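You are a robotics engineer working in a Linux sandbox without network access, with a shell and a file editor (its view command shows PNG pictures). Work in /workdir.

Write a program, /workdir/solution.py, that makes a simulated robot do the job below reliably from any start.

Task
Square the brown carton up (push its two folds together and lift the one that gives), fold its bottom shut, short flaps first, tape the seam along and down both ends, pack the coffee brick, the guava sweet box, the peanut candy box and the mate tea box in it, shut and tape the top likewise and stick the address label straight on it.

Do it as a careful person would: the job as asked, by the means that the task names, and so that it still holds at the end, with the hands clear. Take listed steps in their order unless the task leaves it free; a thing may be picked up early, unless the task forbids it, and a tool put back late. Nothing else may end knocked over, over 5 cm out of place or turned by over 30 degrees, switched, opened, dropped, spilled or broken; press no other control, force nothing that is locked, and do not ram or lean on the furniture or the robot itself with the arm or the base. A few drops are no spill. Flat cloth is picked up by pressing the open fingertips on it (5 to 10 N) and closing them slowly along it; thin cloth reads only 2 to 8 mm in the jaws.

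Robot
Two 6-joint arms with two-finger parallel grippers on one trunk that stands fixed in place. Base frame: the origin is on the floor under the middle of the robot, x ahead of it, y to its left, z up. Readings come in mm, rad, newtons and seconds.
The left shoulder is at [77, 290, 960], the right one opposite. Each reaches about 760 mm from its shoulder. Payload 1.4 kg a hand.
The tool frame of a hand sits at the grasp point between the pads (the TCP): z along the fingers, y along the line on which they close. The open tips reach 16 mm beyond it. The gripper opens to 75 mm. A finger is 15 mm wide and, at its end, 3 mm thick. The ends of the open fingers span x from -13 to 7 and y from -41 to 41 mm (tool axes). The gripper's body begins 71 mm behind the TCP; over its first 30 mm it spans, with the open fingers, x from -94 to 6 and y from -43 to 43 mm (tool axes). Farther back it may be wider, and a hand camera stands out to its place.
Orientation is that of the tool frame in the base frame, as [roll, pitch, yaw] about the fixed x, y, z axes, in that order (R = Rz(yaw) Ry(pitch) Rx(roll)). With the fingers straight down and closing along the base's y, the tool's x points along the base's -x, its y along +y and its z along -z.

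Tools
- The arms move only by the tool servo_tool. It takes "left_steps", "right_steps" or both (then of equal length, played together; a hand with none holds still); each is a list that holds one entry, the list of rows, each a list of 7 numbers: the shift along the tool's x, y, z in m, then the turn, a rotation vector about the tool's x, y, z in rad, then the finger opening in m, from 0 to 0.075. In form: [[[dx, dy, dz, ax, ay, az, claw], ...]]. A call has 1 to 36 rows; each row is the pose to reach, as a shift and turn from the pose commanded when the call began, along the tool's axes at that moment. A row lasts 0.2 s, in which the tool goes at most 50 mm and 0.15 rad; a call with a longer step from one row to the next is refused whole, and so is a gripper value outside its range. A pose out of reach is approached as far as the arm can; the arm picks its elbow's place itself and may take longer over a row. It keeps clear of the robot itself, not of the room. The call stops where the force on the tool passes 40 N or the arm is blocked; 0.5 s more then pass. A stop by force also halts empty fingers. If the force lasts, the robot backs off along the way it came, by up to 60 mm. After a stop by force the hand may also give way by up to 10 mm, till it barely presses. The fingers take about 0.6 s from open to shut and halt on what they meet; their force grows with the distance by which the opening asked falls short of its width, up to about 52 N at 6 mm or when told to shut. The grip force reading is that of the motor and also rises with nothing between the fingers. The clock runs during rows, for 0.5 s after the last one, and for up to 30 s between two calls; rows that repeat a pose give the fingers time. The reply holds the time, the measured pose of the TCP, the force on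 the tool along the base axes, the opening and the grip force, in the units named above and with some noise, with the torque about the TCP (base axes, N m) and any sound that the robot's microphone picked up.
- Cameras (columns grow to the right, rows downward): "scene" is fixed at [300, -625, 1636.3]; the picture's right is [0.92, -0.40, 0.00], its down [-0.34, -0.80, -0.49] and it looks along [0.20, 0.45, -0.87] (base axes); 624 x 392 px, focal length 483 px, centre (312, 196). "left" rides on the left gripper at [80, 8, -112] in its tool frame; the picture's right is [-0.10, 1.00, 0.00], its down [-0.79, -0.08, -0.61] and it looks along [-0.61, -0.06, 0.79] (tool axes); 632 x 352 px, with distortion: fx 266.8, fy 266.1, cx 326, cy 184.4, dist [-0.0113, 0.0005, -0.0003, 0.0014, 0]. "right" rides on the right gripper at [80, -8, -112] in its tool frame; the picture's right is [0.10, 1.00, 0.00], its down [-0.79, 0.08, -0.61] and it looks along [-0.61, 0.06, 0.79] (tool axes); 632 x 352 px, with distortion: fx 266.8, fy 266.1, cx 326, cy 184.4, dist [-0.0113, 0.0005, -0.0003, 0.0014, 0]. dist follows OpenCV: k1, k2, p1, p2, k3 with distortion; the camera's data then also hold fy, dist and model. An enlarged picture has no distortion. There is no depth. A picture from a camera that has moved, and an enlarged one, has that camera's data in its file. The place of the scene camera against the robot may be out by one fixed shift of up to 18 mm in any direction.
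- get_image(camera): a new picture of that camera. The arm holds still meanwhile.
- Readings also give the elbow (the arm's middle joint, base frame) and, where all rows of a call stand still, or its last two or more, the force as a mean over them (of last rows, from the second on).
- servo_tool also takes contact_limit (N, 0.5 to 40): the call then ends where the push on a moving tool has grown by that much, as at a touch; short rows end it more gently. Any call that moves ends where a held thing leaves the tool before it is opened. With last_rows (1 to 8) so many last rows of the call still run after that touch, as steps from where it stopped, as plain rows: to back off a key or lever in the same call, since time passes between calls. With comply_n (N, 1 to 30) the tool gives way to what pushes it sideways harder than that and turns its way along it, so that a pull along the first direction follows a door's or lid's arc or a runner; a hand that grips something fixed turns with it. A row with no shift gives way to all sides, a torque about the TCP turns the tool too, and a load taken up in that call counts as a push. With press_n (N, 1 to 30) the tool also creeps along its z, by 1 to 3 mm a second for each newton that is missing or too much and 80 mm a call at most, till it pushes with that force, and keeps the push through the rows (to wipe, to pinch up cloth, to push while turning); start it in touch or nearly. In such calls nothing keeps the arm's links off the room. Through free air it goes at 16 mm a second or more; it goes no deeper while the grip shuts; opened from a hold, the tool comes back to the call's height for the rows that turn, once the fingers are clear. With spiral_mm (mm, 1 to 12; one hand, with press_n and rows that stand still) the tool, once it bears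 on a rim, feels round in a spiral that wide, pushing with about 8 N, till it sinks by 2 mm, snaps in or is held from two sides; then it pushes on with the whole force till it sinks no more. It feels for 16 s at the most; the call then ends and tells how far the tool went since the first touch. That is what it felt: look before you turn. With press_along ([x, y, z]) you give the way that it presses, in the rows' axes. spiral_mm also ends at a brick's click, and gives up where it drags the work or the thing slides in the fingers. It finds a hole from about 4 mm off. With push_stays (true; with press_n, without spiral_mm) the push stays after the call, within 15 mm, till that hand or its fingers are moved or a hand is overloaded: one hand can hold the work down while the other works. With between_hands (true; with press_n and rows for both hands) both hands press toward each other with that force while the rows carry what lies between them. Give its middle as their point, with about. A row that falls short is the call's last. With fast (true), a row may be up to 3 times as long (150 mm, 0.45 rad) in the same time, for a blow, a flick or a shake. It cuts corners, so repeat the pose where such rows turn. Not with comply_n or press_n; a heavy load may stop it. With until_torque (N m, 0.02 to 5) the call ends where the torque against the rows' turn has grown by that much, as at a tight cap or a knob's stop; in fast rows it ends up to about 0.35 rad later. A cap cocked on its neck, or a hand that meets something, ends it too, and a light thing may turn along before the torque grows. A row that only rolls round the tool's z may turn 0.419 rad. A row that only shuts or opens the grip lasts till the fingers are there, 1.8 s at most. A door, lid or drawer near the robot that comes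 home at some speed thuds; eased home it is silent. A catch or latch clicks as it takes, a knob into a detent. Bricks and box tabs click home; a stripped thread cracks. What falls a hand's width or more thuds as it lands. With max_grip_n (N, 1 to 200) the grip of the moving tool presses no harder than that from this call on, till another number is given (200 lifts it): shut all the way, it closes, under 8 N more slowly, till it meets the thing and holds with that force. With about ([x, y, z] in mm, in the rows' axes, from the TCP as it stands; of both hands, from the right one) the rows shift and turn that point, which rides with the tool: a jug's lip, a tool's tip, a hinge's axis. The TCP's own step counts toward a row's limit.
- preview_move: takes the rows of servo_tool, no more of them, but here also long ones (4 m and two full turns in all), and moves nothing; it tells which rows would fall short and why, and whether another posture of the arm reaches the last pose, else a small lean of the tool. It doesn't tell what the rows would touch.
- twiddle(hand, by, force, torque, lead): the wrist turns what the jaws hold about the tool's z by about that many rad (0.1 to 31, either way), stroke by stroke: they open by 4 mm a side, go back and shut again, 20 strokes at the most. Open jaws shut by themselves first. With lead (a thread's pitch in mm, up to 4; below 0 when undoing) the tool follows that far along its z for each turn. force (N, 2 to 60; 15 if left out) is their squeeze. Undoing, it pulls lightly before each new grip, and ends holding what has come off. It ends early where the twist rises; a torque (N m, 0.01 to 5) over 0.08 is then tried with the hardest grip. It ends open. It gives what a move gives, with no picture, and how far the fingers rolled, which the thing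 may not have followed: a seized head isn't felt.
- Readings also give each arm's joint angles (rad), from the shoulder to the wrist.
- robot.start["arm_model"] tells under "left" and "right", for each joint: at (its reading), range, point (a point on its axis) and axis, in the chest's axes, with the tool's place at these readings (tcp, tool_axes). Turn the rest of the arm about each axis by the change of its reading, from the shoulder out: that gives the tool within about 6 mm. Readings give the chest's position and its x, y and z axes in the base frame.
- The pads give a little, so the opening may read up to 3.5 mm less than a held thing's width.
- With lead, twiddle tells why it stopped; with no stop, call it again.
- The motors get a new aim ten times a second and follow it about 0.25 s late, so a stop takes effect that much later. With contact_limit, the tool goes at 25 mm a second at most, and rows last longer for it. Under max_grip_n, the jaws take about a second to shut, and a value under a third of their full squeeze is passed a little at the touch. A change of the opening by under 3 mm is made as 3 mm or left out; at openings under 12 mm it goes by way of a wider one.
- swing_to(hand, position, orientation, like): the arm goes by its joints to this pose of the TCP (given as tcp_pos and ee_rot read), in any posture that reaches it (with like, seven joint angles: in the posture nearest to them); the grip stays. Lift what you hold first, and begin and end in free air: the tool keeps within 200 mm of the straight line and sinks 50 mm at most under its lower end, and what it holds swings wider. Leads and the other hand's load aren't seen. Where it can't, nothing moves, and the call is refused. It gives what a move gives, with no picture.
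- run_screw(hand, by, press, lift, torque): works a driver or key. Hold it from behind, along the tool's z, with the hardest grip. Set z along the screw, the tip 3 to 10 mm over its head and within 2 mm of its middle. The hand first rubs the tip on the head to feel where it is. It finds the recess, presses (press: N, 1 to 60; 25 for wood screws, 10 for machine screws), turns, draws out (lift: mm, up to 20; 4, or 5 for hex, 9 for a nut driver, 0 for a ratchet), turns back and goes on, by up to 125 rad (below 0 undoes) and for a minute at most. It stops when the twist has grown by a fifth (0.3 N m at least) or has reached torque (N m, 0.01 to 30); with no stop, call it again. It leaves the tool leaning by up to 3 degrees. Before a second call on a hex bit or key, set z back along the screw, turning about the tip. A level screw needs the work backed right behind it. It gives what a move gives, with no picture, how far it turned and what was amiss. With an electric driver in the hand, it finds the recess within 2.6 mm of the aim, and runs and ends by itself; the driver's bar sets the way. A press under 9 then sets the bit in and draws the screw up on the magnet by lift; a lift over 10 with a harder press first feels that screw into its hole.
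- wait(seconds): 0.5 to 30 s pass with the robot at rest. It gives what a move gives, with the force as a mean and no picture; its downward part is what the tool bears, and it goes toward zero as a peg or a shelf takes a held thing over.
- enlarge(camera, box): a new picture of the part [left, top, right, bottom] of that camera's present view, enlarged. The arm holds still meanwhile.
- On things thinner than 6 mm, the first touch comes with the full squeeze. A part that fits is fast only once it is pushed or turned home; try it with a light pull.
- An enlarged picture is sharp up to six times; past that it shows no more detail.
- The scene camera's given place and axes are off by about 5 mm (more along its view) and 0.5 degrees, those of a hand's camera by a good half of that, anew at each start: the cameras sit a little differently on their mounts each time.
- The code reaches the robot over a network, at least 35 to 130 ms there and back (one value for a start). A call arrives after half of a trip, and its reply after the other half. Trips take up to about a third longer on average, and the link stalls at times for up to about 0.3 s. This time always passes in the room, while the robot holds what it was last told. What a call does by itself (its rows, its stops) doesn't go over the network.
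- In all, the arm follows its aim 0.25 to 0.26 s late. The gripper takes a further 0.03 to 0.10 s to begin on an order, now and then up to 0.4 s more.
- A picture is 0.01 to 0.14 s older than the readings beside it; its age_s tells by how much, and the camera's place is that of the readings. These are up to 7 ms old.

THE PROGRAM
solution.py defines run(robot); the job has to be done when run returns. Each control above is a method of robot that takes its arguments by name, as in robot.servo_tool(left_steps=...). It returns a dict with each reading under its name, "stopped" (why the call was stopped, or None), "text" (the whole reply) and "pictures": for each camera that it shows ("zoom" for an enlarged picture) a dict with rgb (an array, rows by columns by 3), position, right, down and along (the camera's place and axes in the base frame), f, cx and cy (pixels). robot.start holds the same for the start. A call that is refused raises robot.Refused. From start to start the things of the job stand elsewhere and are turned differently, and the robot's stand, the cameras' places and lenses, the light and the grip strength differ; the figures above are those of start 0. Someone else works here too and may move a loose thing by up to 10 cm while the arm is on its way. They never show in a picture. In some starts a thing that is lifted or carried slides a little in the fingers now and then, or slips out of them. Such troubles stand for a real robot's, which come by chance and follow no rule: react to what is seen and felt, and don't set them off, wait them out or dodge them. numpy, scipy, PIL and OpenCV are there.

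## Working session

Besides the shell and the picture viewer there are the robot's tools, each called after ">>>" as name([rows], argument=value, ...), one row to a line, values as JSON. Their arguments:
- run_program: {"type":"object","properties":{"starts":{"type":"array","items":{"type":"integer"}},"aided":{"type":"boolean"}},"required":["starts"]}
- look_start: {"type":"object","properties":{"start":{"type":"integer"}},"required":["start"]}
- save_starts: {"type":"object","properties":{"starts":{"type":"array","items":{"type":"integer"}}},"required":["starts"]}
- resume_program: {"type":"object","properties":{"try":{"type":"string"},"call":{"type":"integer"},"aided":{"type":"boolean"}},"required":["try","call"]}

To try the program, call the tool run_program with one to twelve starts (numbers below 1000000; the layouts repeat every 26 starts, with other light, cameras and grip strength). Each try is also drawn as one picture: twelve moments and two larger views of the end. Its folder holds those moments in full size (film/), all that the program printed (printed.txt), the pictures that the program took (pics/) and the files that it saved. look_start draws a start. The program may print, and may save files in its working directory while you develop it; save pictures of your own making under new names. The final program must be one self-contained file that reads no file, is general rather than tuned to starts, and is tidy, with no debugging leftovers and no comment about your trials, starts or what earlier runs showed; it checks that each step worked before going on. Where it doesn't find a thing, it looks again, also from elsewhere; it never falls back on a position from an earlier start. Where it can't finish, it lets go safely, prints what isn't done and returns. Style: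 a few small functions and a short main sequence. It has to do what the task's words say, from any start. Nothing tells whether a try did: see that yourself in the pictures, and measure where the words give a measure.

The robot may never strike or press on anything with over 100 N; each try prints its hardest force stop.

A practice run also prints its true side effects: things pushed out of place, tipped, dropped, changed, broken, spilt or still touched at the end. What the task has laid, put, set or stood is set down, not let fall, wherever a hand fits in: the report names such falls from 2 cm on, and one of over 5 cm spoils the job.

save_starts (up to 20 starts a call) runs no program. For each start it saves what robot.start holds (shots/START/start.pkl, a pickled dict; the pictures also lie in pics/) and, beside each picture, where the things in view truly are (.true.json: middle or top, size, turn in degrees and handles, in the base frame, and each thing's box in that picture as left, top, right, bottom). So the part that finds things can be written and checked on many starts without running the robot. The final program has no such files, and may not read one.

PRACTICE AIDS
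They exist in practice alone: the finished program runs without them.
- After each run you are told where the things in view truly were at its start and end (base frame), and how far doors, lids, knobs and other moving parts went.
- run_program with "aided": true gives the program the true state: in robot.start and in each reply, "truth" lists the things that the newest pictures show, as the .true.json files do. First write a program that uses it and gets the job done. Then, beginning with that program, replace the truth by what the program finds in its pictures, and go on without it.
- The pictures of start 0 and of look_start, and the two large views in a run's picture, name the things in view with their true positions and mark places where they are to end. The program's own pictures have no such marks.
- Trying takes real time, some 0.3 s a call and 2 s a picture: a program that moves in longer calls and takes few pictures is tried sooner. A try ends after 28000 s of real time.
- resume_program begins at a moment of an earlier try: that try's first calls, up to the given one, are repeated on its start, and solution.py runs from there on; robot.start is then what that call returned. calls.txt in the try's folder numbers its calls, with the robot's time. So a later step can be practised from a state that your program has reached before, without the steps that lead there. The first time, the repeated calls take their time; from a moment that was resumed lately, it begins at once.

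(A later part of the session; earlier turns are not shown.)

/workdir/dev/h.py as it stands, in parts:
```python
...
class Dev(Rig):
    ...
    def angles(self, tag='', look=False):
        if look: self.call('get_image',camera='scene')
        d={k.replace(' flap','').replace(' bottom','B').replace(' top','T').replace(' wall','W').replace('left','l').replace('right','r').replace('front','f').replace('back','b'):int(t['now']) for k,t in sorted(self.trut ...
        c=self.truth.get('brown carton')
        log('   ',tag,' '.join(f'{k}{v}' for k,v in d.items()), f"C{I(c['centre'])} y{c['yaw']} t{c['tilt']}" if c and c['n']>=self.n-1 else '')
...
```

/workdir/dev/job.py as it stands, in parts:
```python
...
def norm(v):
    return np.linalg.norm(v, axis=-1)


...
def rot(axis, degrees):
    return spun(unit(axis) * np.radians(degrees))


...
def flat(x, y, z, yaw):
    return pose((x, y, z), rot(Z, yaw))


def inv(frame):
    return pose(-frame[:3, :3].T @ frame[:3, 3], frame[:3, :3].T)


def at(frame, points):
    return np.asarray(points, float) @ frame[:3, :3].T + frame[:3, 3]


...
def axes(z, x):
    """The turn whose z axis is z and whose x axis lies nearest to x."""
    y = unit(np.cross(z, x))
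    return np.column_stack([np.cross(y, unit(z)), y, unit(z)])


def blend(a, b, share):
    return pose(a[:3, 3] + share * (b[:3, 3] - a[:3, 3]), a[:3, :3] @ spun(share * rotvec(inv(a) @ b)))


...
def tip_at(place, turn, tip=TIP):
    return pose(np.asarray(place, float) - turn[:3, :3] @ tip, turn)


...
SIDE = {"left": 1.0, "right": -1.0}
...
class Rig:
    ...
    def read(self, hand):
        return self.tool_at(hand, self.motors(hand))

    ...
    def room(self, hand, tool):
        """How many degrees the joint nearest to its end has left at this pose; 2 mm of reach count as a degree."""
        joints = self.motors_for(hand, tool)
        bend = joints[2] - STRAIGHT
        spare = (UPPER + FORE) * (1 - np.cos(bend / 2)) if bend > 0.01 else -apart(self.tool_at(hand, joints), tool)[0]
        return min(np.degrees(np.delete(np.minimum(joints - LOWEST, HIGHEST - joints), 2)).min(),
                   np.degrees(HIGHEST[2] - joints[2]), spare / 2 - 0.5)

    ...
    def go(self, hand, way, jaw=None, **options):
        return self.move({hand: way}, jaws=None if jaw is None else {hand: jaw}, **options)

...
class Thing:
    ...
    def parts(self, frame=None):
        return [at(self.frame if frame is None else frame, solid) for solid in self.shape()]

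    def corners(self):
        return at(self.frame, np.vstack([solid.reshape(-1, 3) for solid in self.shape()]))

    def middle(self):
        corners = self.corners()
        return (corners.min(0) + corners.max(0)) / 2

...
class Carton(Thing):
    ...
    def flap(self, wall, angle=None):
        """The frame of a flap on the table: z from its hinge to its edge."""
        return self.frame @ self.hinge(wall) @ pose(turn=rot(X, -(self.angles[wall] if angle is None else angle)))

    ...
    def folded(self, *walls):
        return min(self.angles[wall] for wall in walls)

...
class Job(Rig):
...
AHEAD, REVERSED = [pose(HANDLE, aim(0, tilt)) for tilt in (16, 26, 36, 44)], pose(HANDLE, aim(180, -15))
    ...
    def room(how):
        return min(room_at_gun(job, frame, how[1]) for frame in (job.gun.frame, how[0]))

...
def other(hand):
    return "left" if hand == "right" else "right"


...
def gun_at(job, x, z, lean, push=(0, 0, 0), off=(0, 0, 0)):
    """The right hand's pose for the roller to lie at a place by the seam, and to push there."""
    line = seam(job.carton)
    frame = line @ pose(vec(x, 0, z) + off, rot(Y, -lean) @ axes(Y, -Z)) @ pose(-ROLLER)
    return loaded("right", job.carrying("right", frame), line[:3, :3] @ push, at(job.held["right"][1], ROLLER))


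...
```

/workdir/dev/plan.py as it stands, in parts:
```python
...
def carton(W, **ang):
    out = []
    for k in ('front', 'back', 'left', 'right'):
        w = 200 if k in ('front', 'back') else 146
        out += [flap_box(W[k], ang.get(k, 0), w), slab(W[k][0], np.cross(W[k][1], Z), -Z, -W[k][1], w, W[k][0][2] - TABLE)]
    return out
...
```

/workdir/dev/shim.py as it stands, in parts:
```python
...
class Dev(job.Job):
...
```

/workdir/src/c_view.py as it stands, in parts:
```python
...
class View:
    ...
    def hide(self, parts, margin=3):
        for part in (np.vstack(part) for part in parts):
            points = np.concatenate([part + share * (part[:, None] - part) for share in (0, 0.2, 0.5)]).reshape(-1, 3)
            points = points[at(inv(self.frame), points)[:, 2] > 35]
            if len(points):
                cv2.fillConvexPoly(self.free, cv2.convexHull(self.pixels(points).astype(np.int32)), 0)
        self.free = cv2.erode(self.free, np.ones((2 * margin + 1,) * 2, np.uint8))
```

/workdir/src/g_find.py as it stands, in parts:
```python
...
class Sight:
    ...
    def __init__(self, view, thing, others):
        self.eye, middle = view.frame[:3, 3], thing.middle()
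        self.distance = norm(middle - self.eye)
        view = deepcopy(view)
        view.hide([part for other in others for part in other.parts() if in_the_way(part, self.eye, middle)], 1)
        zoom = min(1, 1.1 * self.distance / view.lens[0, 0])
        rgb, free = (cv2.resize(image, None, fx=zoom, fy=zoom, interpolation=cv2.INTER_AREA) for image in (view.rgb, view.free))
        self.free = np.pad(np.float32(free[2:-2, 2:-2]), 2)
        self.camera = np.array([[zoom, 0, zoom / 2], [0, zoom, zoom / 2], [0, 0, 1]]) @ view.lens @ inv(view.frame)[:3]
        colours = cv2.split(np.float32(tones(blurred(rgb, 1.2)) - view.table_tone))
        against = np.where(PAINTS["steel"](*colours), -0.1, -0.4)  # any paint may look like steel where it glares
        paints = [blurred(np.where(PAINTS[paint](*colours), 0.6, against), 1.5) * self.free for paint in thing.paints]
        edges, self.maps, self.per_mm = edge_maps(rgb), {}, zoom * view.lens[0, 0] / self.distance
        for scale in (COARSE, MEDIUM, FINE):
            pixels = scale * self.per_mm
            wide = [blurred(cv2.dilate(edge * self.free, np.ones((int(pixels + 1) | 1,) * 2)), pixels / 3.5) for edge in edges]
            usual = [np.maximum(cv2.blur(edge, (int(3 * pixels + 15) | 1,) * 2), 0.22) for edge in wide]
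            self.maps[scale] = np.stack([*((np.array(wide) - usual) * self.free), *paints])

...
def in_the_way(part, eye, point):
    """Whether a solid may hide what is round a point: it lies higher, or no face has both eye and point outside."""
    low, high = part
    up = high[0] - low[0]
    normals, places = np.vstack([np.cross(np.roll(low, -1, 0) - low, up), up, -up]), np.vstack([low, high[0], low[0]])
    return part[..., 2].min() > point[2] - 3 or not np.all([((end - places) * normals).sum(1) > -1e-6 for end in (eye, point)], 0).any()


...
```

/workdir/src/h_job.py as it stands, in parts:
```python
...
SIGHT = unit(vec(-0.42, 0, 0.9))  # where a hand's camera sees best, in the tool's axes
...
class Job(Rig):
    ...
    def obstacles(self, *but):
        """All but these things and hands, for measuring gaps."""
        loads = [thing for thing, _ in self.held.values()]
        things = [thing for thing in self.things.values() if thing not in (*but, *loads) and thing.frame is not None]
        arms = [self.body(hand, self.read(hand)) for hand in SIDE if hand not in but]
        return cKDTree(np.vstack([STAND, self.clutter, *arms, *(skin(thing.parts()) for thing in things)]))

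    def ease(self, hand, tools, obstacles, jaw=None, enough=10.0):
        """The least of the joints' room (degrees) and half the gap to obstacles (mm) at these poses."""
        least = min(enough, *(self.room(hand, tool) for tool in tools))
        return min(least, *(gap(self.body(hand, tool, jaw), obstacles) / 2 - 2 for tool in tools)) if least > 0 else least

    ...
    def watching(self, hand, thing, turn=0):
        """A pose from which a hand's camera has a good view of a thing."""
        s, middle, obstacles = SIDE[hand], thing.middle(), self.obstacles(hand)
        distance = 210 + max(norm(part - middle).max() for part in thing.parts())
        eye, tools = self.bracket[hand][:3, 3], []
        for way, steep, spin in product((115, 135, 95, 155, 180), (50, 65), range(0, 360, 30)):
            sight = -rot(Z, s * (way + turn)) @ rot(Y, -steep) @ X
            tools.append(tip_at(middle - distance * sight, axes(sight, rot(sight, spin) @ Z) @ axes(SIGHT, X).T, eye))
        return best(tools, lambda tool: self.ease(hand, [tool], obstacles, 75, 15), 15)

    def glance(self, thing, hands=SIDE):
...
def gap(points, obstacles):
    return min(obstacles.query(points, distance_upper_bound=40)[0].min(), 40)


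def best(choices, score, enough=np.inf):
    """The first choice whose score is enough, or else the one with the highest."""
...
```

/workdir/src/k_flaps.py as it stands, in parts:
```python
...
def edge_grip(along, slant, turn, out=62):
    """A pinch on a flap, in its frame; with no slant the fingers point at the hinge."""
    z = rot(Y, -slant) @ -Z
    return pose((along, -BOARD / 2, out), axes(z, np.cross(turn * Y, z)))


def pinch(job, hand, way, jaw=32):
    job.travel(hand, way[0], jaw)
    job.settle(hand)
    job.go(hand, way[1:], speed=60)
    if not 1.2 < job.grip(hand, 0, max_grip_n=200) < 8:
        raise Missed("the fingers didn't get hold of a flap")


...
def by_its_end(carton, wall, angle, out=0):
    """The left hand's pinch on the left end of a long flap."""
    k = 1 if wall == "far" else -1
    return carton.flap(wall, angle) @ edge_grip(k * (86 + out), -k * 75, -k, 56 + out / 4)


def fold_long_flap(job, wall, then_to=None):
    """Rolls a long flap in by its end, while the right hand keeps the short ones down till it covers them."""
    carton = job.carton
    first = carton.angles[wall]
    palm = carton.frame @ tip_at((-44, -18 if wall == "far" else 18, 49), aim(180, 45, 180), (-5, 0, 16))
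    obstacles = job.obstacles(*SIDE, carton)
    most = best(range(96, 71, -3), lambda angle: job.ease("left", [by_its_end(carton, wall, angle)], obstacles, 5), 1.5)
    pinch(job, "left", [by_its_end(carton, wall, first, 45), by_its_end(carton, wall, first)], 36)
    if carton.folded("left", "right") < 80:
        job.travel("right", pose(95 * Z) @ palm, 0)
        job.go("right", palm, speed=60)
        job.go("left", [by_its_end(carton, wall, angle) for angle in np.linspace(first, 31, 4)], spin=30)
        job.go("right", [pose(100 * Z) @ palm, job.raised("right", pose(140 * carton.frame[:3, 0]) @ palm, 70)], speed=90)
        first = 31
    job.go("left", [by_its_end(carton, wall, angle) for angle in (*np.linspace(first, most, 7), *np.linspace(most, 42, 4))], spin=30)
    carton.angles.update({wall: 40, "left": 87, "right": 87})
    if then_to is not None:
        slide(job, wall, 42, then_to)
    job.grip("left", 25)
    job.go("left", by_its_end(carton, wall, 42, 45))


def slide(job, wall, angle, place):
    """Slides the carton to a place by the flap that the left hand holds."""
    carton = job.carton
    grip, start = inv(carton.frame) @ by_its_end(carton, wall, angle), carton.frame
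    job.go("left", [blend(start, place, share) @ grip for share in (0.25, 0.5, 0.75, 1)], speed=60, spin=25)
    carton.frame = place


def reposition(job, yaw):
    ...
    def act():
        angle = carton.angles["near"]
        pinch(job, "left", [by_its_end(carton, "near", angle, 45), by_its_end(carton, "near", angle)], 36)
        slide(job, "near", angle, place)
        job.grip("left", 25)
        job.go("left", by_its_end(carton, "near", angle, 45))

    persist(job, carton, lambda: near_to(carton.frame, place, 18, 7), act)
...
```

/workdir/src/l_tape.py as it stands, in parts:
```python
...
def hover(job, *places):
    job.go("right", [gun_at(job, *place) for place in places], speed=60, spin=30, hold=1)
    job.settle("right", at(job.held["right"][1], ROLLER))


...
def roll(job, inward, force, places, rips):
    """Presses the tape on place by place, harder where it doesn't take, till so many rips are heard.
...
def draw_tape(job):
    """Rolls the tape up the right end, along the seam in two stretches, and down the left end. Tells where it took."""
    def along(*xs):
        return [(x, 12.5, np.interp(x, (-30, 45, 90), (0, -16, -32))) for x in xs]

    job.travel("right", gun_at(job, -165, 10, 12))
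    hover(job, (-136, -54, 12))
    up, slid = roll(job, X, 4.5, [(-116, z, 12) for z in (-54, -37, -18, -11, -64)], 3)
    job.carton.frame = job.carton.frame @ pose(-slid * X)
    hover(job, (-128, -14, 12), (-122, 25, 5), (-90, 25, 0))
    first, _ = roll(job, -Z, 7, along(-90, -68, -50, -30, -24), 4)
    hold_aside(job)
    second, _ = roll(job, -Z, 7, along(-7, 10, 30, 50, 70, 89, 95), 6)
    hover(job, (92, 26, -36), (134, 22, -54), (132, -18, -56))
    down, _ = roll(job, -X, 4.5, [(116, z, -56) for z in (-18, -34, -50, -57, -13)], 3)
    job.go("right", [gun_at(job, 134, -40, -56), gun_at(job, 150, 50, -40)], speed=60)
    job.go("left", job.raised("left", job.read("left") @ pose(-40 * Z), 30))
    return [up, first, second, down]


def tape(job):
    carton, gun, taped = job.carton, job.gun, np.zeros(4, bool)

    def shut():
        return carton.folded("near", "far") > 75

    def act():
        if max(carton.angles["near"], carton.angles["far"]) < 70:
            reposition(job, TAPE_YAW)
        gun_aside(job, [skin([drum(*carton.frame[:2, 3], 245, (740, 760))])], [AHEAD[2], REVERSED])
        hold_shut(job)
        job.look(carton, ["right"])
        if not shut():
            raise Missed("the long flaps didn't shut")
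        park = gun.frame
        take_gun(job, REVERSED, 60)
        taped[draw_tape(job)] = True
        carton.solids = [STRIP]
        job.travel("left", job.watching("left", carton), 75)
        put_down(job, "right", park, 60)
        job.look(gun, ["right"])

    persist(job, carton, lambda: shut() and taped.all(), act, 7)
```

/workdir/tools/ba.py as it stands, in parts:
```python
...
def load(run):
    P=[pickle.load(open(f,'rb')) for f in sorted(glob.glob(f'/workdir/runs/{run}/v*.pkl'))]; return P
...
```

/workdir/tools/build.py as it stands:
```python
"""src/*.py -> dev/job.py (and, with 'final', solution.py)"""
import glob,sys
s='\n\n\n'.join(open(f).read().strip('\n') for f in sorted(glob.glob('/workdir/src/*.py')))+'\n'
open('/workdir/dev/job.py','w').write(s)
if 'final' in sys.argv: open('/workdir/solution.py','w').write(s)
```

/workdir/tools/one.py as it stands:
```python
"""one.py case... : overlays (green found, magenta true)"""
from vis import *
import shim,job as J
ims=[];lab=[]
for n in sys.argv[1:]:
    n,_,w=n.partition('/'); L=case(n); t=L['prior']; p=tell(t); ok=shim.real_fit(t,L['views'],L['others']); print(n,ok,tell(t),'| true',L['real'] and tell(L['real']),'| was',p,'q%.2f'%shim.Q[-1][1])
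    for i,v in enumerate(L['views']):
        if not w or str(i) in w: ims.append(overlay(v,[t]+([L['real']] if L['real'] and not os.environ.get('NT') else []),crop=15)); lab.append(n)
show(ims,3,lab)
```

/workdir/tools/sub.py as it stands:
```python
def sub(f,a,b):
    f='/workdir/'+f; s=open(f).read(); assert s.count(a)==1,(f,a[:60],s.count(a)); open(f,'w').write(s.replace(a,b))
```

```bash
cd /workdir && cat > /tmp/reach.py <<'E'
import sys; sys.path.insert(0,'/workdir/dev')
from shim import *
import pickle
class R: start={}
for run in ('088_start48','088_start34'):
  g=Dev.__new__(Dev); g.__dict__.update(pickle.load(open(f'/workdir/runs/{run}/ck_2.pkl','rb')))
  g.held['right']=(g.gun,inv(REVERSED))
  for z in (866,794):
   for yaw in (-48,):
    print(run,z,yaw)
    for y in (-216,-235,-255,-275):
        s=''
        for x in range(400,471,10):
            g.carton.frame=flat(x,y,z,yaw)
            a=min(g.room('right',gun_at(g,*p)) for p in ((-165,10,12),(-136,-54,12),(-122,25,5)))
            b=min(g.room('right',gun_at(g,116,zz,-56,-6*X,-4*X)) for zz in (-18,-50))
            c=min(g.room('right',gun_at(g,xx,12.5,np.interp(xx, (-30, 45, 90), (0, -16, -32)),-8*Z,-4*Z)) for xx in (-90,-30,30,70,95))
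            s+=f' {x}:{a:.0f}/{c:.0f}/{b:.0f}'
        print(y,s)
E
python3 /tmp/reach.py; grep -n "tape carton\|reposition\|fold_flaps" runs/088_start48/log.txt | tail -22
```

```text
088_start48 866 -48
-216  400:18/30/21 410:18/30/20 420:19/31/20 430:19/31/20 440:17/31/20 450:14/32/20 460:11/32/20 470:8/33/21
-235  400:16/27/18 410:17/28/17 420:17/28/17 430:14/29/17 440:12/29/17 450:9/30/17 460:6/30/17 470:6/30/17
-255  400:15/25/15 410:13/25/14 420:10/26/14 430:8/26/14 440:5/27/13 450:5/27/13 460:5/28/14 470:6/28/14
-275  400:8/22/12 410:5/23/11 420:4/24/11 430:4/24/11 440:4/25/11 450:5/25/11 460:5/26/11 470:5/26/11
088_start48 794 -48
-216  400:18/21/12 410:18/21/12 420:19/22/12 430:19/22/12 440:20/23/12 450:20/23/12 460:20/24/12 470:21/25/13
-235  400:16/20/8 410:17/20/8 420:17/20/8 430:18/21/8 440:18/21/8 450:18/22/8 460:19/22/8 470:19/23/9
-255  400:15/19/4 410:15/19/4 420:16/19/3 430:16/19/3 440:17/20/3 450:17/20/4 460:17/21/4 470:14/22/5
-275  400:14/18/0 410:14/18/-0 420:14/18/-1 430:15/18/-1 440:15/19/-1 450:14/19/-0 460:11/20/-0 470:8/21/1
088_start34 866 -48
-216  400:19/31/18 410:19/31/19 420:16/32/19 430:12/32/19 440:9/32/19 450:6/33/20 460:2/33/20 470:-2/33/21
-235  400:16/28/15 410:14/29/15 420:10/29/15 430:7/30/16 440:4/30/16 450:1/31/16 460:-2/31/17 470:-3/31/18
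-255  400:10/26/12 410:7/27/12 420:4/27/12 430:1/28/12 440:-2/28/13 450:-2/28/13 460:-2/29/14 470:-2/29/14
-275  400:3/24/9 410:0/25/9 420:-2/25/9 430:-2/25/9 440:-2/26/10 450:-2/26/10 460:-2/27/11 470:-2/27/11
088_start34 794 -48
-216  400:19/21/11 410:19/21/11 420:20/22/11 430:20/22/12 440:21/23/12 450:21/24/13 460:19/25/14 470:15/26/15
-235  400:17/19/7 410:18/19/7 420:18/20/7 430:19/21/8 440:19/22/8 450:18/23/9 460:14/24/10 470:11/25/11
-255  400:16/18/2 410:16/18/3 420:17/19/3 430:17/19/3 440:16/20/4 450:12/21/5 460:9/22/6 470:5/23/7
-275  400:14/17/-2 410:15/17/-2 420:15/18/-1 430:12/18/-1 440:9/19/-0 450:6/20/1 460:2/21/2 470:-1/22/3
24:[254 t=567] L18 tape carton (426,-250,866) y-48 t0 n54 r87 f54 l86 c91 e(0,4,0) q36
35:[324 t=720] L28 tape carton (428,-255,866) y-49 t0 n90 r87 f90 l88 c91 e(1,0,0) q36
38:[397 t=866] L31 tape carton (437,-248,866) y-42 t0 n90 r87 f90 l88 c91 e(0,1,0) q36
39:[404 t=892] L32 tape carton (435,-252,866) y-44 t0 n90 r87 f90 l88 c91 e(-3,-4,0) q34
42:[463 t=1016] L35 tape carton (438,-236,866) y-41 t0 n90 r87 f90 l88 c91 e(0,2,0) q37
66:[632 t=1396] L56 fold_flaps carton (431,-227,794) y-86 t0 n2 r61 f0 l61 c90 e(-1,2,2) q32
67:[647 t=1436] L57 fold_flaps carton (433,-232,794) y-86 t0 n4 r88 f34 l90 c90 e(-3,0,2) q32
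68:[661 t=1465] L58 fold_flaps carton (416,-261,794) y-51 t0 n40 r87 f32 l89 c90 e(-2,0,2) q38
70:[669 t=1484] L59 tape carton (410,-262,794) y-53 t0 n90 r87 f90 l87 c90 e(-7,-2,2) q34
73:[730 t=1613] L62 tape carton (425,-259,794) y-46 t0 n90 r87 f90 l87 c90 e(2,0,2) q36
74:[738 t=1631] L63 tape carton (418,-261,794) y-49 t0 n90 r87 f90 l87 c90 e(-4,-1,2) q33
81:[803 t=1768] L66 tape carton (425,-257,794) y-45 t0 n90 r87 f90 l87 c90 e(2,1,2) q37
82:[811 t=1786] L67 tape carton (419,-258,794) y-48 t0 n90 r87 f90 l87 c90 e(-4,-1,2) q34
91:[876 t=1924] L70 tape carton (428,-255,794) y-43 t0 n90 r87 f90 l87 c90 e(1,0,2) q35
92:[885 t=1942] L71 tape carton (423,-256,794) y-46 t0 n90 r87 f90 l87 c90 e(-3,-2,2) q35
104:[955 t=2084] L74 tape carton (428,-251,794) y-43 t0 n90 r87 f90 l87 c90 e(0,1,2) q37
105:[962 t=2102] L75 tape carton (423,-254,794) y-45 t0 n90 r87 f90 l87 c90 e(-5,-3,2) q35
117:[1028 t=2241] L78 tape carton (427,-243,794) y-42 t0 n90 r87 f90 l87 c90 e(1,1,2) q38
118:[1035 t=2258] L79 tape carton (422,-248,794) y-43 t0 n90 r87 f90 l87 c90 e(-4,-4,2) q37
130:[1102 t=2398] L82 tape carton (426,-236,794) y-41 t0 n90 r87 f90 l87 c90 e(0,2,2) q37
131:[1109 t=2416] L83 tape carton (421,-241,794) y-43 t0 n90 r87 f90 l87 c90 e(-5,-3,2) q37
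143:[1176 t=2556] L86 tape carton (426,-232,794) y-41 t0 n90 r87 f90 l87 c90 e(1,1,2) q38
```

```bash
cd /workdir && sed -n '/CK 3/,$p' runs/088_start42/log.txt | head -30; awk '$1>=395 && $1<=450' runs/088_start42/trace.txt
```

```text
CK 3 call 395
[410 t=893] L28 turn_over carton (409,-213,818) y-86 t90 n0 r0 f0 l0 c90 e(-3,-4,0) q38
[424 t=929] L29 turn_over>set_upright:1524 carton (387,-216,794) y-88 t0 n0 r0 f0 l0 c90 e(0,-5,2) q35
CK 4 call 424
PRINT Once more, as the fingers didn't get hold of a flap.
[436 t=953] L30 pack>reposition:1520 carton (392,-240,794) y-85 t0 n0 r0 f0 l0 c90 e(-2,-4,2) q37
PRINT Once more, as the fingers didn't get hold of a flap.
!! reach recover>withdraw:1154 right -2 joint 4 row 4 / 5
!! reach pack>reposition:1520 right -1 joint 4 row 0 / 31
[448 t=983] L31 pack>reposition:1520 carton (402,-267,794) y-80 t0 n0 r0 f2 l2 c90 e(0,-5,2) q36
PRINT Once more, as the fingers didn't get hold of a flap.
[462 t=1016] L32 pack>reposition:1520 carton (408,-294,794) y-76 t0 n0 r0 f0 l2 c90 e(-3,-5,2) q31
PRINT Once more, as the fingers didn't get hold of a flap.
[476 t=1041] L33 pack>reposition:1520 carton (421,-319,794) y-71 t0 n0 r0 f-4 l2 c90 e(-1,-5,2) q35
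t call last):
  File "/workdir/dev/shim.py", line 162, in runner
    (aided_ready if i==0 and OPT['truth'] else STEPS[i][1])(g); g.save(str(i))
    ~~~~~~~~~~~~~~~~~~~~~~~~~~~~~~~~~~~~~~~~~~~~~~~~~~~~~~~^^^
  File "/workdir/dev/job.py", line 1793, in pack
    reposition(job, FOLD_YAW)
    ~~~~~~~~~~^^^^^^^^^^^^^^^
  File "/workdir/dev/job.py", line 1520, in reposition
    persist(job, carton, lambda: near_to(carton.frame, place, 18, 7), act)
    ~~~~~~~^^^^^^^^^^^^^^^^^^^^^^^^^^^^^^^^^^^^^^^^^^^^^^^^^^^^^^^^^^^^^^^
  File "/workdir/dev/job.py", line 1139, in persist
    raise Trouble(f"the {thing.name} didn't come right in {tries} tries")
job.Trouble: the carton didn't come right in 4 tries

real 1416 s, sim 1041 s, 476 calls
396 t866 <genexpr>:1060 |l (271,-71,908) e(-2,1,-3) F(1,-2,-1) w75 
397 t867 tip_over:1569 |l (315,-127,867) e(0,0,-3) F(0,0,0) w54 
398 t871 <genexpr>:1060 |r (508,-315,943) e(1,0,1) F(-2,3,0) w75 
399 t872 tip_over:1569 |r (507,-315,869) e(0,0,-4) F(0,0,1) w0 
400 t873 tip_over:1570 |l (326,-139,867) e(-1,0,-1) F(0,2,1) w54 |r (502,-302,864) e(-3,1,-4) F(2,-2,-2) w0 
401 t875 tip_over:1571 |l (351,-146,883) e(4,9,-6) F(-12,17,4) w54 |r (495,-295,865) e(19,-15,-6) F(11,-14,-1) w0 
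402 t877 tip_over:1572 |l (381,-117,873) e(10,9,-11) F(-3,14,3) w54 |r (398,-322,864) e(10,-13,-14) F(4,-14,0) w0 
403 t882 tip_over:1573 |l (412,-114,866) e(-7,7,-6) F(-2,13,0) w54 |r (430,-318,864) e(7,-13,-14) F(0,-11,0) w0 
404 t884 tip_over:1574 |l (409,-86,850) e(-1,1,-1) F(2,-1,-1) w54 |r (432,-342,851) e(0,1,0) F(-1,2,1) w0 
405 t885 tip_over:1575 |l (409,-82,912) e(-1,1,1) F(1,-1,-1) w54 |r (433,-349,908) e(0,0,-3) F(0,0,-1) w0 
406 t889 turn_over:1582 |l (344,-82,980) e(1,1,-3) F(1,0,-1) w75 
407 t893 turn_over:1582 |r (316,-357,971) e(-1,2,-1) F(0,-1,0) w75 
411 t899 park:1070 |r (202,-492,930) e(2,-2,0) F(0,0,-1) w75 
412 t906 <genexpr>:1060 |l (238,-152,1069) e(-1,1,-1) F(0,-2,1) w75 
413 t908 pinch:1392 |l (257,-174,902) e(-1,0,-2) F(0,0,1) w32 
414 t910 pinch:1394 |l (303,-194,895) e(-1,-2,3) F(0,2,1) w32 
415 t911 pinch:1395 |l (306,-197,910) e(1,-6,18) F(-1,1,4) w3 
416 t915 stand_up:1420 |l (487,-177,907) e(-9,9,-3) F(-4,3,-2) w2 
417 t916 stand_up:1421 |l (487,-183,897) e(-8,3,2) F(0,1,2) w2 
418 t917 stand_up:1423 |l (488,-181,892) e(-7,5,-4) F(0,1,0) w24 
419 t919 stand_up:1424 |l (489,-181,941) e(-7,5,-5) F(2,-1,-1) w24 
420 t924 set_upright:1524 |l (379,-79,994) e(0,1,0) F(2,-1,0) w75 
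421 t929 set_upright:1524 |r (354,-356,981) e(1,0,-2) F(0,0,1) w75 
425 t938 pinch:1392 |l (308,-102,907) e(1,1,0) F(2,-1,-1) w36 
426 t939 pinch:1394 |l (310,-146,897) e(2,2,1) F(-1,2,2) w36 
427 t940 pinch:1395 |l (311,-147,897) e(2,1,1) F(-1,2,1) w0 
428 t942 withdraw:1153 |l (312,-145,895) e(1,2,-2) F(1,-1,0) w16 
429 t943 withdraw:1154 |l (310,-113,951) e(1,0,0) F(1,-1,0) w16 
430 t945 withdraw:1153 |r (355,-357,980) e(0,-1,-1) F(0,0,1) w75 
431 t946 withdraw:1154 |r (336,-381,1041) e(1,-1,-1) F(0,1,0) w75 
432 t952 reposition:1520 |l (345,-80,994) e(-1,0,0) F(-2,1,0) w75 
433 t953 reposition:1520 |r (319,-355,982) e(-1,0,-2) F(0,-1,0) w75 
437 t962 pinch:1392 |l (307,-131,906) e(2,1,-2) F(0,1,1) w36 
438 t963 pinch:1394 |l (311,-178,900) e(1,-1,3) F(-1,2,2) w36 
439 t965 pinch:1395 |l (311,-179,899) e(2,-2,3) F(0,1,1) w0 
440 t966 withdraw:1153 |l (313,-180,902) e(2,-2,2) F(-1,1,0) w16 
441 t967 withdraw:1154 |l (307,-146,953) e(-1,-1,0) F(1,-2,-1) w16 
442 t969 withdraw:1153 |r (318,-354,981) e(-1,0,-1) F(0,-2,0) w75 
443 t970 withdraw:1154 |r (302,-382,1038) e(2,-3,-5) F(1,1,0) w75 
444 t976 reposition:1520 |l (350,-105,994) e(-1,0,-1) F(-2,1,0) w75 
445 t983 reposition:1520 |r (324,-353,1005) e(2,-1,2) F(0,0,-1) w75 
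449 t992 pinch:1392 |l (308,-165,906) e(2,1,-2) F(0,0,1) w36 
450 t993 pinch:1394 |l (316,-210,896) e(1,1,-1) F(0,2,2) w36 
```

```bash
cd /workdir && python3 - <<'E'
import sys; sys.path.insert(0,'tools')
from sub import sub
sub('src/l_tape.py','''    hover(job, (92, 26, -36), (134, 22, -54), (132, -18, -56))
    down, _ = roll(job, -X, 4.5, [(116, z, -56) for z in (-18, -34, -50, -57, -13)], 3)
''','''    hover(job, (92, 26, -36), (134, 22, -54), (132, -20, -56))
    edge, _ = roll(job, -X, 4.5, [(116, -20, -56)], 1)
    hover(job, (132, -20, -56), (132, -35, -56))  # lifted, as it would catch on the wall's edge
    down, _ = roll(job, -X, 4.5, [(116, z, -56) for z in (-35, -50, -57)], 2)
''')
sub('src/l_tape.py','return [up, first, second, down]','return [up, first, second, edge and down]')
sub('src/l_tape.py','taped.all(), act, 7)','taped.all(), act, 9)')
sub('src/k_flaps.py','''        slide(job, wall, 42, then_to)
''','''        slide(job, then_to)
''')
sub('src/k_flaps.py','''def slide(job, wall, angle, place):
    """Slides the carton to a place by the flap that the left hand holds."""
    carton = job.carton
    grip, start = inv(carton.frame) @ by_its_end(carton, wall, angle), carton.frame
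    job.go("left", [blend(start, place, share) @ grip for share in (0.25, 0.5, 0.75, 1)], speed=60, spin=25)
    carton.frame = place
''','''def slide(job, place):
    """Slides the carton to a place by the flap that the left hand holds."""
    grip = inv(job.carton.frame) @ job.goal["left"]
    job.go("left", [blend(job.carton.frame, place, share) @ grip for share in (0.25, 0.5, 0.75, 1)], speed=60, spin=25)
    job.carton.frame = place
''')
sub('src/k_flaps.py','''        angle = carton.angles["near"]
        pinch(job, "left", [by_its_end(carton, "near", angle, 45), by_its_end(carton, "near", angle)], 36)
        slide(job, "near", angle, place)
        job.grip("left", 25)
        job.go("left", by_its_end(carton, "near", angle, 45))
''','''        if carton.folded("left") > 13:
            way = [by_its_end(carton, "near", carton.angles["near"], out) for out in (45, 0)]
        else:
            way = [carton.flap("far") @ edge_grip(40, -60, -1, out) for out in (110, 62)]
        away = place @ inv(carton.frame) @ way[0]
        pinch(job, "left", way, 36)
        slide(job, place)
        job.grip("left", 25)
        job.go("left", away)
''')
E
python3 tools/build.py; grep -n "slide(" src/*.py; cd tools && python3 one.py 88:34:33 88:34:34 88:34:37 88:34:38
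```

```text
src/k_flaps.py:125:        slide(job, then_to)
src/k_flaps.py:130:def slide(job, place):
src/k_flaps.py:148:        slide(job, place)
88:34:33 True peanut (444,-177,744) y-1 t0 | true peanut (405,-60,744) y171 t0 | was peanut (402,-61,744) y-8 t0 q0.30
88:34:34 True peanut (398,-64,744) y-18 t0 | true peanut (405,-60,744) y171 t0 | was peanut (444,-177,744) y-1 t0 q0.20
88:34:37 False peanut (447,-184,744) y82 t0 | true peanut (405,-60,744) y171 t0 | was peanut (447,-184,744) y82 t0 q0.17
88:34:38 False peanut (447,-184,744) y82 t0 | true peanut (405,-60,744) y171 t0 | was peanut (447,-184,744) y82 t0 q0.15
```

View /workdir/view/m.png

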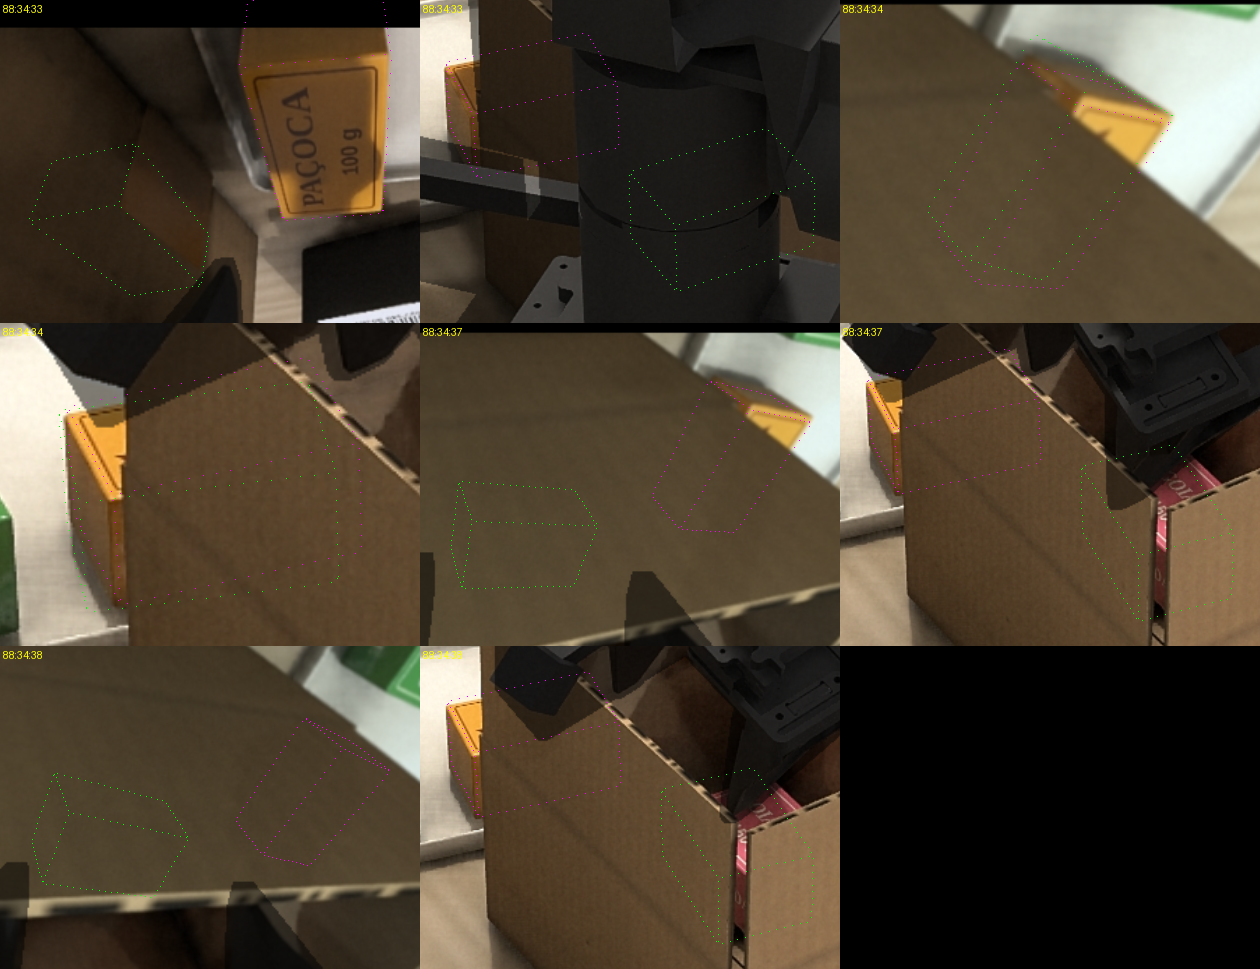

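```bash
cd /workdir && cat src/c_view.py && grep -n "def skin" -A14 src/a_geometry.py && cat tools/ev.py tools/evs.py && ls runs | awk -F_ '{print $1}' | uniq -c | tail -8
```

```text
# ---------------------------------------------------------------- pictures

class View:
    """A picture without distortion, with its camera's pose and a mask of what the robot doesn't hide."""

    def __init__(self, picture, camera):
        self.camera = camera
        self.lens = np.array([[picture["f"], 0, picture["cx"] - 0.5],
                              [0, picture.get("fy", picture["f"]), picture["cy"] - 0.5], [0, 0, 1]])
        self.rgb = np.ascontiguousarray(picture["rgb"])
        self.free = np.ones(self.rgb.shape[:2], np.uint8)
        if "dist" in picture:
            self.rgb, self.free = (cv2.undistort(image, self.lens, np.array(picture["dist"], float))
                                   for image in (self.rgb, self.free))
        self.frame = pose(picture["position"], axes(picture["along"], picture["right"]))

    def pixels(self, points):
        seen = at(inv(self.frame), points) @ self.lens.T
        return seen[..., :2] / np.maximum(seen[..., 2:], 1e-3)

    def rays(self, pixels):
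        """The directions of pixels, in the camera's axes."""
        return unit(np.insert(np.reshape(pixels, (-1, 2)), 2, 1.0, axis=1) @ np.linalg.inv(self.lens).T)

    def hide(self, parts, margin=3):
        for part in (np.vstack(part) for part in parts):
            points = np.concatenate([part + share * (part[:, None] - part) for share in (0, 0.2, 0.5)]).reshape(-1, 3)
            points = points[at(inv(self.frame), points)[:, 2] > 35]
            if len(points):
                cv2.fillConvexPoly(self.free, cv2.convexHull(self.pixels(points).astype(np.int32)), 0)
        self.free = cv2.erode(self.free, np.ones((2 * margin + 1,) * 2, np.uint8))
120:def skin(solids, step=10):
121-    """Points all over the faces of solids."""
122-    points = []
123-    for low, high in solids:
124-        faces = [(low[i - 1], low[i], high[i - 1], high[i]) for i in range(len(low))]
125-        faces += [(ring[i], ring[i + 1], ring[-1 - i], ring[-2 - i]) for ring in (low, high) for i in range(len(low) // 2 - 1)]
126-        for a, b, c, d in faces:
127-            count = int(max(norm(b - a), norm(d - c)) / step) + 2
128-            rows = int(max(norm(c - a), norm(d - b)) / step) + 2
129-            points.append(np.linspace(np.linspace(a, b, count), np.linspace(c, d, count), rows).reshape(-1, 3))
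130-    return np.vstack(points)
"""ev.py RUNGLOB [name filter] : fit all saved looks, report errors"""
from vis import *
from multiprocessing import Pool
import job as J
def one(n):
    L=case(n); t=L['prior']
    if not L['real'] or not re.search(sys.argv[2] if len(sys.argv)>2 else '',t.name+' '+L['where']): return
    if os.environ.get('OFF'): rs=np.random.RandomState(hash(n)%1000); t.frame=pose(rot(Z,rs.rand()*360)@X*float(os.environ['OFF']))@t.turned(rs.uniform(-15,15)).frame
    t0=time.time(); ok=shim_fit(t,L['views'],L['others'])
    return n,t.name[:4]+':'+re.sub(r':\d+','',L['where']).split('>')[-1][:7],ok,*errors(t,L['real']),0,shim.Q[-1][1],*(t.frame-L['real'].frame)[:2,3],time.time()-t0
import shim; shim_fit=shim.real_fit
if __name__=='__main__':
    N=[f'{int(f.split("/")[-2][:3])}:{f.split("/")[-2].split("start")[1]}:{int(f[-7:-4])}' for f in sorted(glob.glob(f'/workdir/runs/{sys.argv[1]}/look*.pkl'))]
    R=[r for r in Pool(2).map(one,N,1) if r]; pickle.dump(R,open('/tmp/ev.pkl','wb')); G={}; R=[list(r) for r in R]; S={}
    for r in R: S.setdefault(r[0].split(':')[1],[]).append(r[-3:-1])
    S={k:np.median(v,0) for k,v in S.items()}; print(*[k+I(v) for k,v in S.items()])
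    for r in R: r[3]=norm(r[-3:-1]-S[r[0].split(':')[1]])
    for r in R: G.setdefault(re.sub('coff|guav|pean|mate','good',r[1]),[]).append(r[3:])
    for k,a in sorted(G.items()): a=np.array(a); print(k,len(a),'med',np.median(a,0)[:3],'p90',np.percentile(a,90,axis=0)[:3],'q %.2f/%.2f'%(a[:,4].min(),np.median(a[:,4])),'%.1fs'%a[:,-1].mean())
    print(' | '.join(f'{r[0]} {r[1]} {I(r[3:6])} q{r[7]:.2f}'+' NO'*(not r[2]) for r in R if r[3]>7 or r[4]>5 or r[5]>12 or not r[2])[:2500])
"""evs.py [glob]: find_things on all saved surveys"""
from vis import *
from multiprocessing import Pool
import job as J,shim,types
J.fit=shim.real_fit
def one(d):
    S=survey_of(d); g=types.SimpleNamespace(things=make_things(),table_tone={c:np.zeros(3) for c in('scene','left','right')}); Q={}
    for v in S['views']: v.table_tone=g.table_tone[v.camera]
    shim.Q.clear(); t0=time.time(); shim.real_find(g,S['views'])
    for n,q,t in shim.Q: Q.setdefault(n,[]).append('%d'%(100*q)+'x'*int(max(errors(t,S['things'][n])*vec(1,2,1))>12))
    return d.split('/')[-1][1:].replace('_start',':')+' '+' '.join(n[:3]+('' if t.seen and max(errors(t,S['things'][n])*vec(1,2,1))<8 else I(errors(t,S['things'][n])[:2]) if t.seen else 'NO')+'/'.join(Q[n]) for n,t in g.things.items())+' %.0fs'%(time.time()-t0)
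if __name__=='__main__':
    for r in Pool(2).imap(one,[os.path.dirname(f) for f in sorted(glob.glob(f'/workdir/runs/{(sys.argv+["*"])[1]}/survey.pkl'))]): print(r,flush=True)
      1 081
      1 082
      1 083
      1 084
      4 085
      5 086
      6 087
      5 088
```

```bash
cd /workdir/tools && time python3 ev.py '08[78]*' 'coffee|guava|peanut|mate|label' 2>&1 | tail -14
```

```text
27(-4,3) 28(-1,-1) 30(-3,-1) 34(-1,-2) 48(2,1) 29(-2,6) 40(-2,-3)
good:bring_n 19 med [1.4 0.9 0. ] p90 [2.6 1.6 0. ] q 0.29/0.38 0.4s
good:pack 34 med [1.8 0.6 0. ] p90 [6.6 1.7 0. ] q 0.29/0.38 0.3s
good:recover 12 med [5.  5.3 0. ] p90 [166.6  89.    0. ] q 0.14/0.27 0.5s
good:take 65 med [2.4 0.5 0. ] p90 [12.6  1.3  0. ] q 0.14/0.39 0.3s
labe:label_c 6 med [3.3 1.  0. ] p90 [6.9 1.4 0. ] q 0.47/0.48 0.3s
labe:take 6 med [3.2 0.6 0. ] p90 [5.8 0.9 0. ] q 0.41/0.48 0.3s
87:27:22 coff:take (101,2,0) q0.14 NO | 87:48:31 coff:take (10,0,0) q0.19 | 87:48:32 coff:take (11,0,0) q0.17 | 87:48:35 guav:take (13,0,0) q0.36 | 87:48:36 guav:take (13,1,0) q0.34 | 87:48:39 pean:take (10,1,0) q0.34 | 87:48:40 pean:take (13,1,0) q0.31 | 87:48:43 mate:take (12,1,0) q0.41 | 87:48:44 mate:take (12,0,0) q0.40 | 87:48:46 mate:take (13,1,0) q0.42 | 87:48:47 mate:take (12,1,0) q0.41 | 87:48:48 mate:pack (16,1,0) q0.39 | 87:48:110 labe:label_c (7,1,0) q0.48 | 88:34:33 pean:take (122,8,0) q0.30 | 88:34:34 pean:recover (7,9,0) q0.20 | 88:34:36 pean:take (130,89,0) q0.27 | 88:34:37 pean:recover (130,89,0) q0.17 NO | 88:34:38 pean:recover (130,89,0) q0.15 NO | 88:34:39 pean:recover (130,89,0) q0.15 NO | 88:34:40 pean:recover (171,68,0) q0.23 | 88:34:41 pean:recover (171,68,0) q0.14 NO | 88:48:38 coff:take (10,1,0) q0.20 | 88:48:39 coff:take (12,0,0) q0.18 | 88:48:47 pean:take (11,0,0) q0.34 | 88:48:48 pean:take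 (14,0,0) q0.31 | 88:48:49 pean:pack (8,1,0) q0.43 | 88:48:54 mate:pack (9,1,0) q0.42
real	0m32.232s
user	0m54.978s
sys	0m3.393s
```

```bash
cd /workdir && python3 - <<'E'
import sys,re; sys.path.insert(0,'tools')
from sub import sub
sub('src/c_view.py','''    def hide(self, parts, margin=3):
        for part in (np.vstack(part) for part in parts):
            points = np.concatenate([part + share * (part[:, None] - part) for share in (0, 0.2, 0.5)]).reshape(-1, 3)
            points = points[at(inv(self.frame), points)[:, 2] > 35]
''','''    def hide(self, parts, margin=3, above=0):
        """Masks what lies behind some solids, as far as they rise above a height."""
        for part in (np.vstack(part) for part in parts):
            points = np.linspace(part, part[:, None], 17).reshape(-1, 3)
            points = points[(at(inv(self.frame), points)[:, 2] > 35) & (points[:, 2] > above)]
''')
sub('src/g_find.py','''        self.eye, middle = view.frame[:3, 3], thing.middle()
        self.distance = norm(middle - self.eye)
        view = deepcopy(view)
        view.hide([part for other in others for part in other.parts() if in_the_way(part, self.eye, middle)], 1)
''','''        self.eye, heights = view.frame[:3, 3], thing.corners()[:, 2]
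        self.distance = norm(thing.middle() - self.eye)
        view = deepcopy(view)
        view.hide([part for other in others for part in other.parts()], 1, max(heights.min() + 6, heights.max() - 10))
''')
s=open('src/g_find.py').read(); s=re.sub(r'def in_the_way.*?\n\n\n','',s,flags=re.S); open('src/g_find.py','w').write(s)
sub('src/h_job.py','''        eye, tools = self.bracket[hand][:3, 3], []
        for way, steep, spin in product((115, 135, 95, 155, 180), (50, 65), range(0, 360, 30)):
            sight = -rot(Z, s * (way + turn)) @ rot(Y, -steep) @ X
            tools.append(tip_at(middle - distance * sight, axes(sight, rot(sight, spin) @ Z) @ axes(SIGHT, X).T, eye))
        return best(tools, lambda tool: self.ease(hand, [tool], obstacles, 75, 15), 15)
''','''        sights = [-rot(Z, s * (way + turn)) @ rot(Y, -steep) @ X for way, steep in product((115, 135, 95, 155, 180), (50, 65, 80))]
        clear = [sight for sight in sights if gap(middle - np.outer(range(45, 200, 8), sight), screens) > 12]
        tools = (tip_at(middle - distance * sight, axes(sight, rot(sight, spin) @ Z) @ axes(SIGHT, X).T, self.bracket[hand][:3, 3])
                 for sight, spin in product(clear or sights, range(0, 360, 30)))
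        return best(tools, lambda tool: self.ease(hand, [tool], obstacles, 75, 15), 15)
''')
sub('src/h_job.py','''        s, middle, obstacles = SIDE[hand], thing.middle(), self.obstacles(hand)
''','''        s, middle, obstacles, screens = SIDE[hand], thing.middle(), self.obstacles(hand), self.obstacles(*SIDE, thing)
''')
E
python3 tools/build.py; cd tools;  python3 ev.py '08[78]*' 2>&1 | tail -22
```

```text
Still running in the background as job /tmp/bash_jobs.1000/3c01531f0e91 (pid 5078).
```

```bash
cat /tmp/bash_jobs.1000/3c01531f0e91/stdout
```

```text
27(-4,3) 28(-1,-1) 30(-1,0) 34(-3,-2) 40(-1,-2) 48(-1,1) 29(-1,5) 42(-2,-5)
cart:drag 16 med [1.9 0.4 0. ] p90 [2.9 0.6 0. ] q 0.40/0.44 0.9s
cart:fold_fl 79 med [1.5 0.3 2.6] p90 [2.6 1.  4.2] q 0.30/0.37 3.7s
cart:pack 34 med [2.  0.2 2.7] p90 [3.1 0.7 3.7] q 0.22/0.30 4.4s
cart:reposit 12 med [1.6 0.6 2.6] p90 [2.5 1.3 3.5] q 0.32/0.38 3.8s
cart:set_upr 21 med [2.  0.3 1.7] p90 [3.2 1.  2.6] q 0.33/0.36 3.8s
cart:square_ 29 med [1.2 0.4 0.1] p90 [2.3 0.9 1. ] q 0.41/0.44 1.4s
cart:tape 124 med [2.3 0.9 3. ] p90 [4.7 1.9 3.8] q 0.30/0.37 2.9s
cart:turn_ov 10 med [1.3 0.3 1.9] p90 [1.8 0.7 2.6] q 0.39/0.40 0.8s
good:bring_n 19 med [1.7 1.  0. ] p90 [2.7 1.6 0. ] q 0.29/0.38 0.4s
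good:pack 34 med [1.9 0.6 0. ] p90 [4.9 1.6 0. ] q 0.30/0.38 0.3s
good:recover 12 med [4.2 5.7 0. ] p90 [247.6  76.3   0. ] q 0.09/0.25 0.5s
good:take 65 med [2.5 0.5 0. ] p90 [14.7  1.1  0. ] q 0.18/0.39 0.3s
labe:label_c 6 med [3.1 0.5 0. ] p90 [6.1 1.  0. ] q 0.47/0.50 0.3s
labe:take 6 med [3.7 0.6 0. ] p90 [4.9 0.9 0. ] q 0.41/0.48 0.3s
tape:move_gu 52 med [1.6 0.7 0. ] p90 [4.3 1.3 0. ] q 0.36/0.40 0.6s
tape:recover 14 med [3.3 0.6 0. ] p90 [6.2 1.  0. ] q 0.38/0.40 0.7s
tape:take 122 med [3.  0.9 0. ] p90 [7.2 1.8 0. ] q 0.29/0.45 0.5s
tape:tape 18 med [2.8 1.3 0. ] p90 [3.4 1.6 0. ] q 0.38/0.40 0.5s
87:27:22 coff:take (20,2,0) q0.20 | 87:48:27 tape:take (7,1,0) q0.44 | 87:48:31 coff:take (12,1,0) q0.20 | 87:48:32 coff:take (14,0,0) q0.18 | 87:48:35 guav:take (15,0,0) q0.36 | 87:48:36 guav:take (15,1,0) q0.34 | 87:48:39 pean:take (12,1,0) q0.34 | 87:48:40 pean:take (15,1,0) q0.31 | 87:48:43 mate:take (14,1,0) q0.41 | 87:48:44 mate:take (14,0,0) q0.40 | 87:48:46 mate:take (15,1,0) q0.42 | 87:48:47 mate:take (15,1,0) q0.41 | 87:48:48 mate:pack (10,2,0) q0.31 | 87:48:60 tape:take (7,1,0) q0.38 | 87:48:61 tape:take (7,0,0) q0.38 | 87:48:62 tape:move_gu (8,0,0) q0.39 | 87:48:63 tape:take (8,0,0) q0.37 | 87:48:64 tape:take (8,1,0) q0.36 | 87:48:66 tape:take (9,1,0) q0.33 | 87:48:68 tape:take (9,2,0) q0.29 | 87:48:70 tape:take (7,1,0) q0.40 | 87:48:78 tape:take (8,1,0) q0.43 | 87:48:82 tape:take (8,1,0) q0.34 | 87:48:84 tape:take (7,0,0) q0.34 | 87:48:86 tape:take (8,1,0) q0.32 | 87:48:88 tape:take (8,0,0) q0.39 | 87:48:107 tape:take (7,1,0) q0.46 | 87:48:111 tape:take (8,1,0) q0.37 | 88:34:34 pean:recover (5,10,0) q0.19 | 88:34:37 pean:recover (19,81,0) q0.18 | 88:34:38 pean:recover (248,76,0) q0.19 | 88:34:39 pean:recover (248,76,0) q0.19 | 88:34:40 pean:recover (248,76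,0) q0.19 | 88:34:41 pean:recover (172,68,0) q0.09 NO | 88:48:17 tape:recover (8,1,0) q0.38 | 88:48:38 coff:take (12,1,0) q0.20 | 88:48:39 coff:take (15,0,0) q0.19 | 88:48:47 pean:take (13,0,0) q0.35 | 88:48:48 pean:take (16,0,0) q0.31 | 88:48:59 cart:tape (7,2,3) q0.34
```

```bash
cd /workdir/tools && python3 one.py 88:48:38/0 88:34:38 88:34:40/0 87:27:22
```

```text
88:48:38 True coffee (424,-50,744) y13 t0 | true coffee (412,-51,744) y12 t0 | was coffee (411,-51,744) y12 t0 q0.20
88:34:38 True peanut (424,-308,744) y95 t0 | true peanut (405,-60,744) y171 t0 | was peanut (447,-184,744) y82 t0 q0.19
88:34:40 True peanut (424,-308,744) y95 t0 | true peanut (405,-60,744) y171 t0 | was peanut (447,-184,744) y82 t0 q0.19
87:27:22 True coffee (418,-51,744) y-46 t0 | true coffee (441,-54,740) y-44 t0 | was coffee (337,-40,744) y-46 t0 q0.20
```

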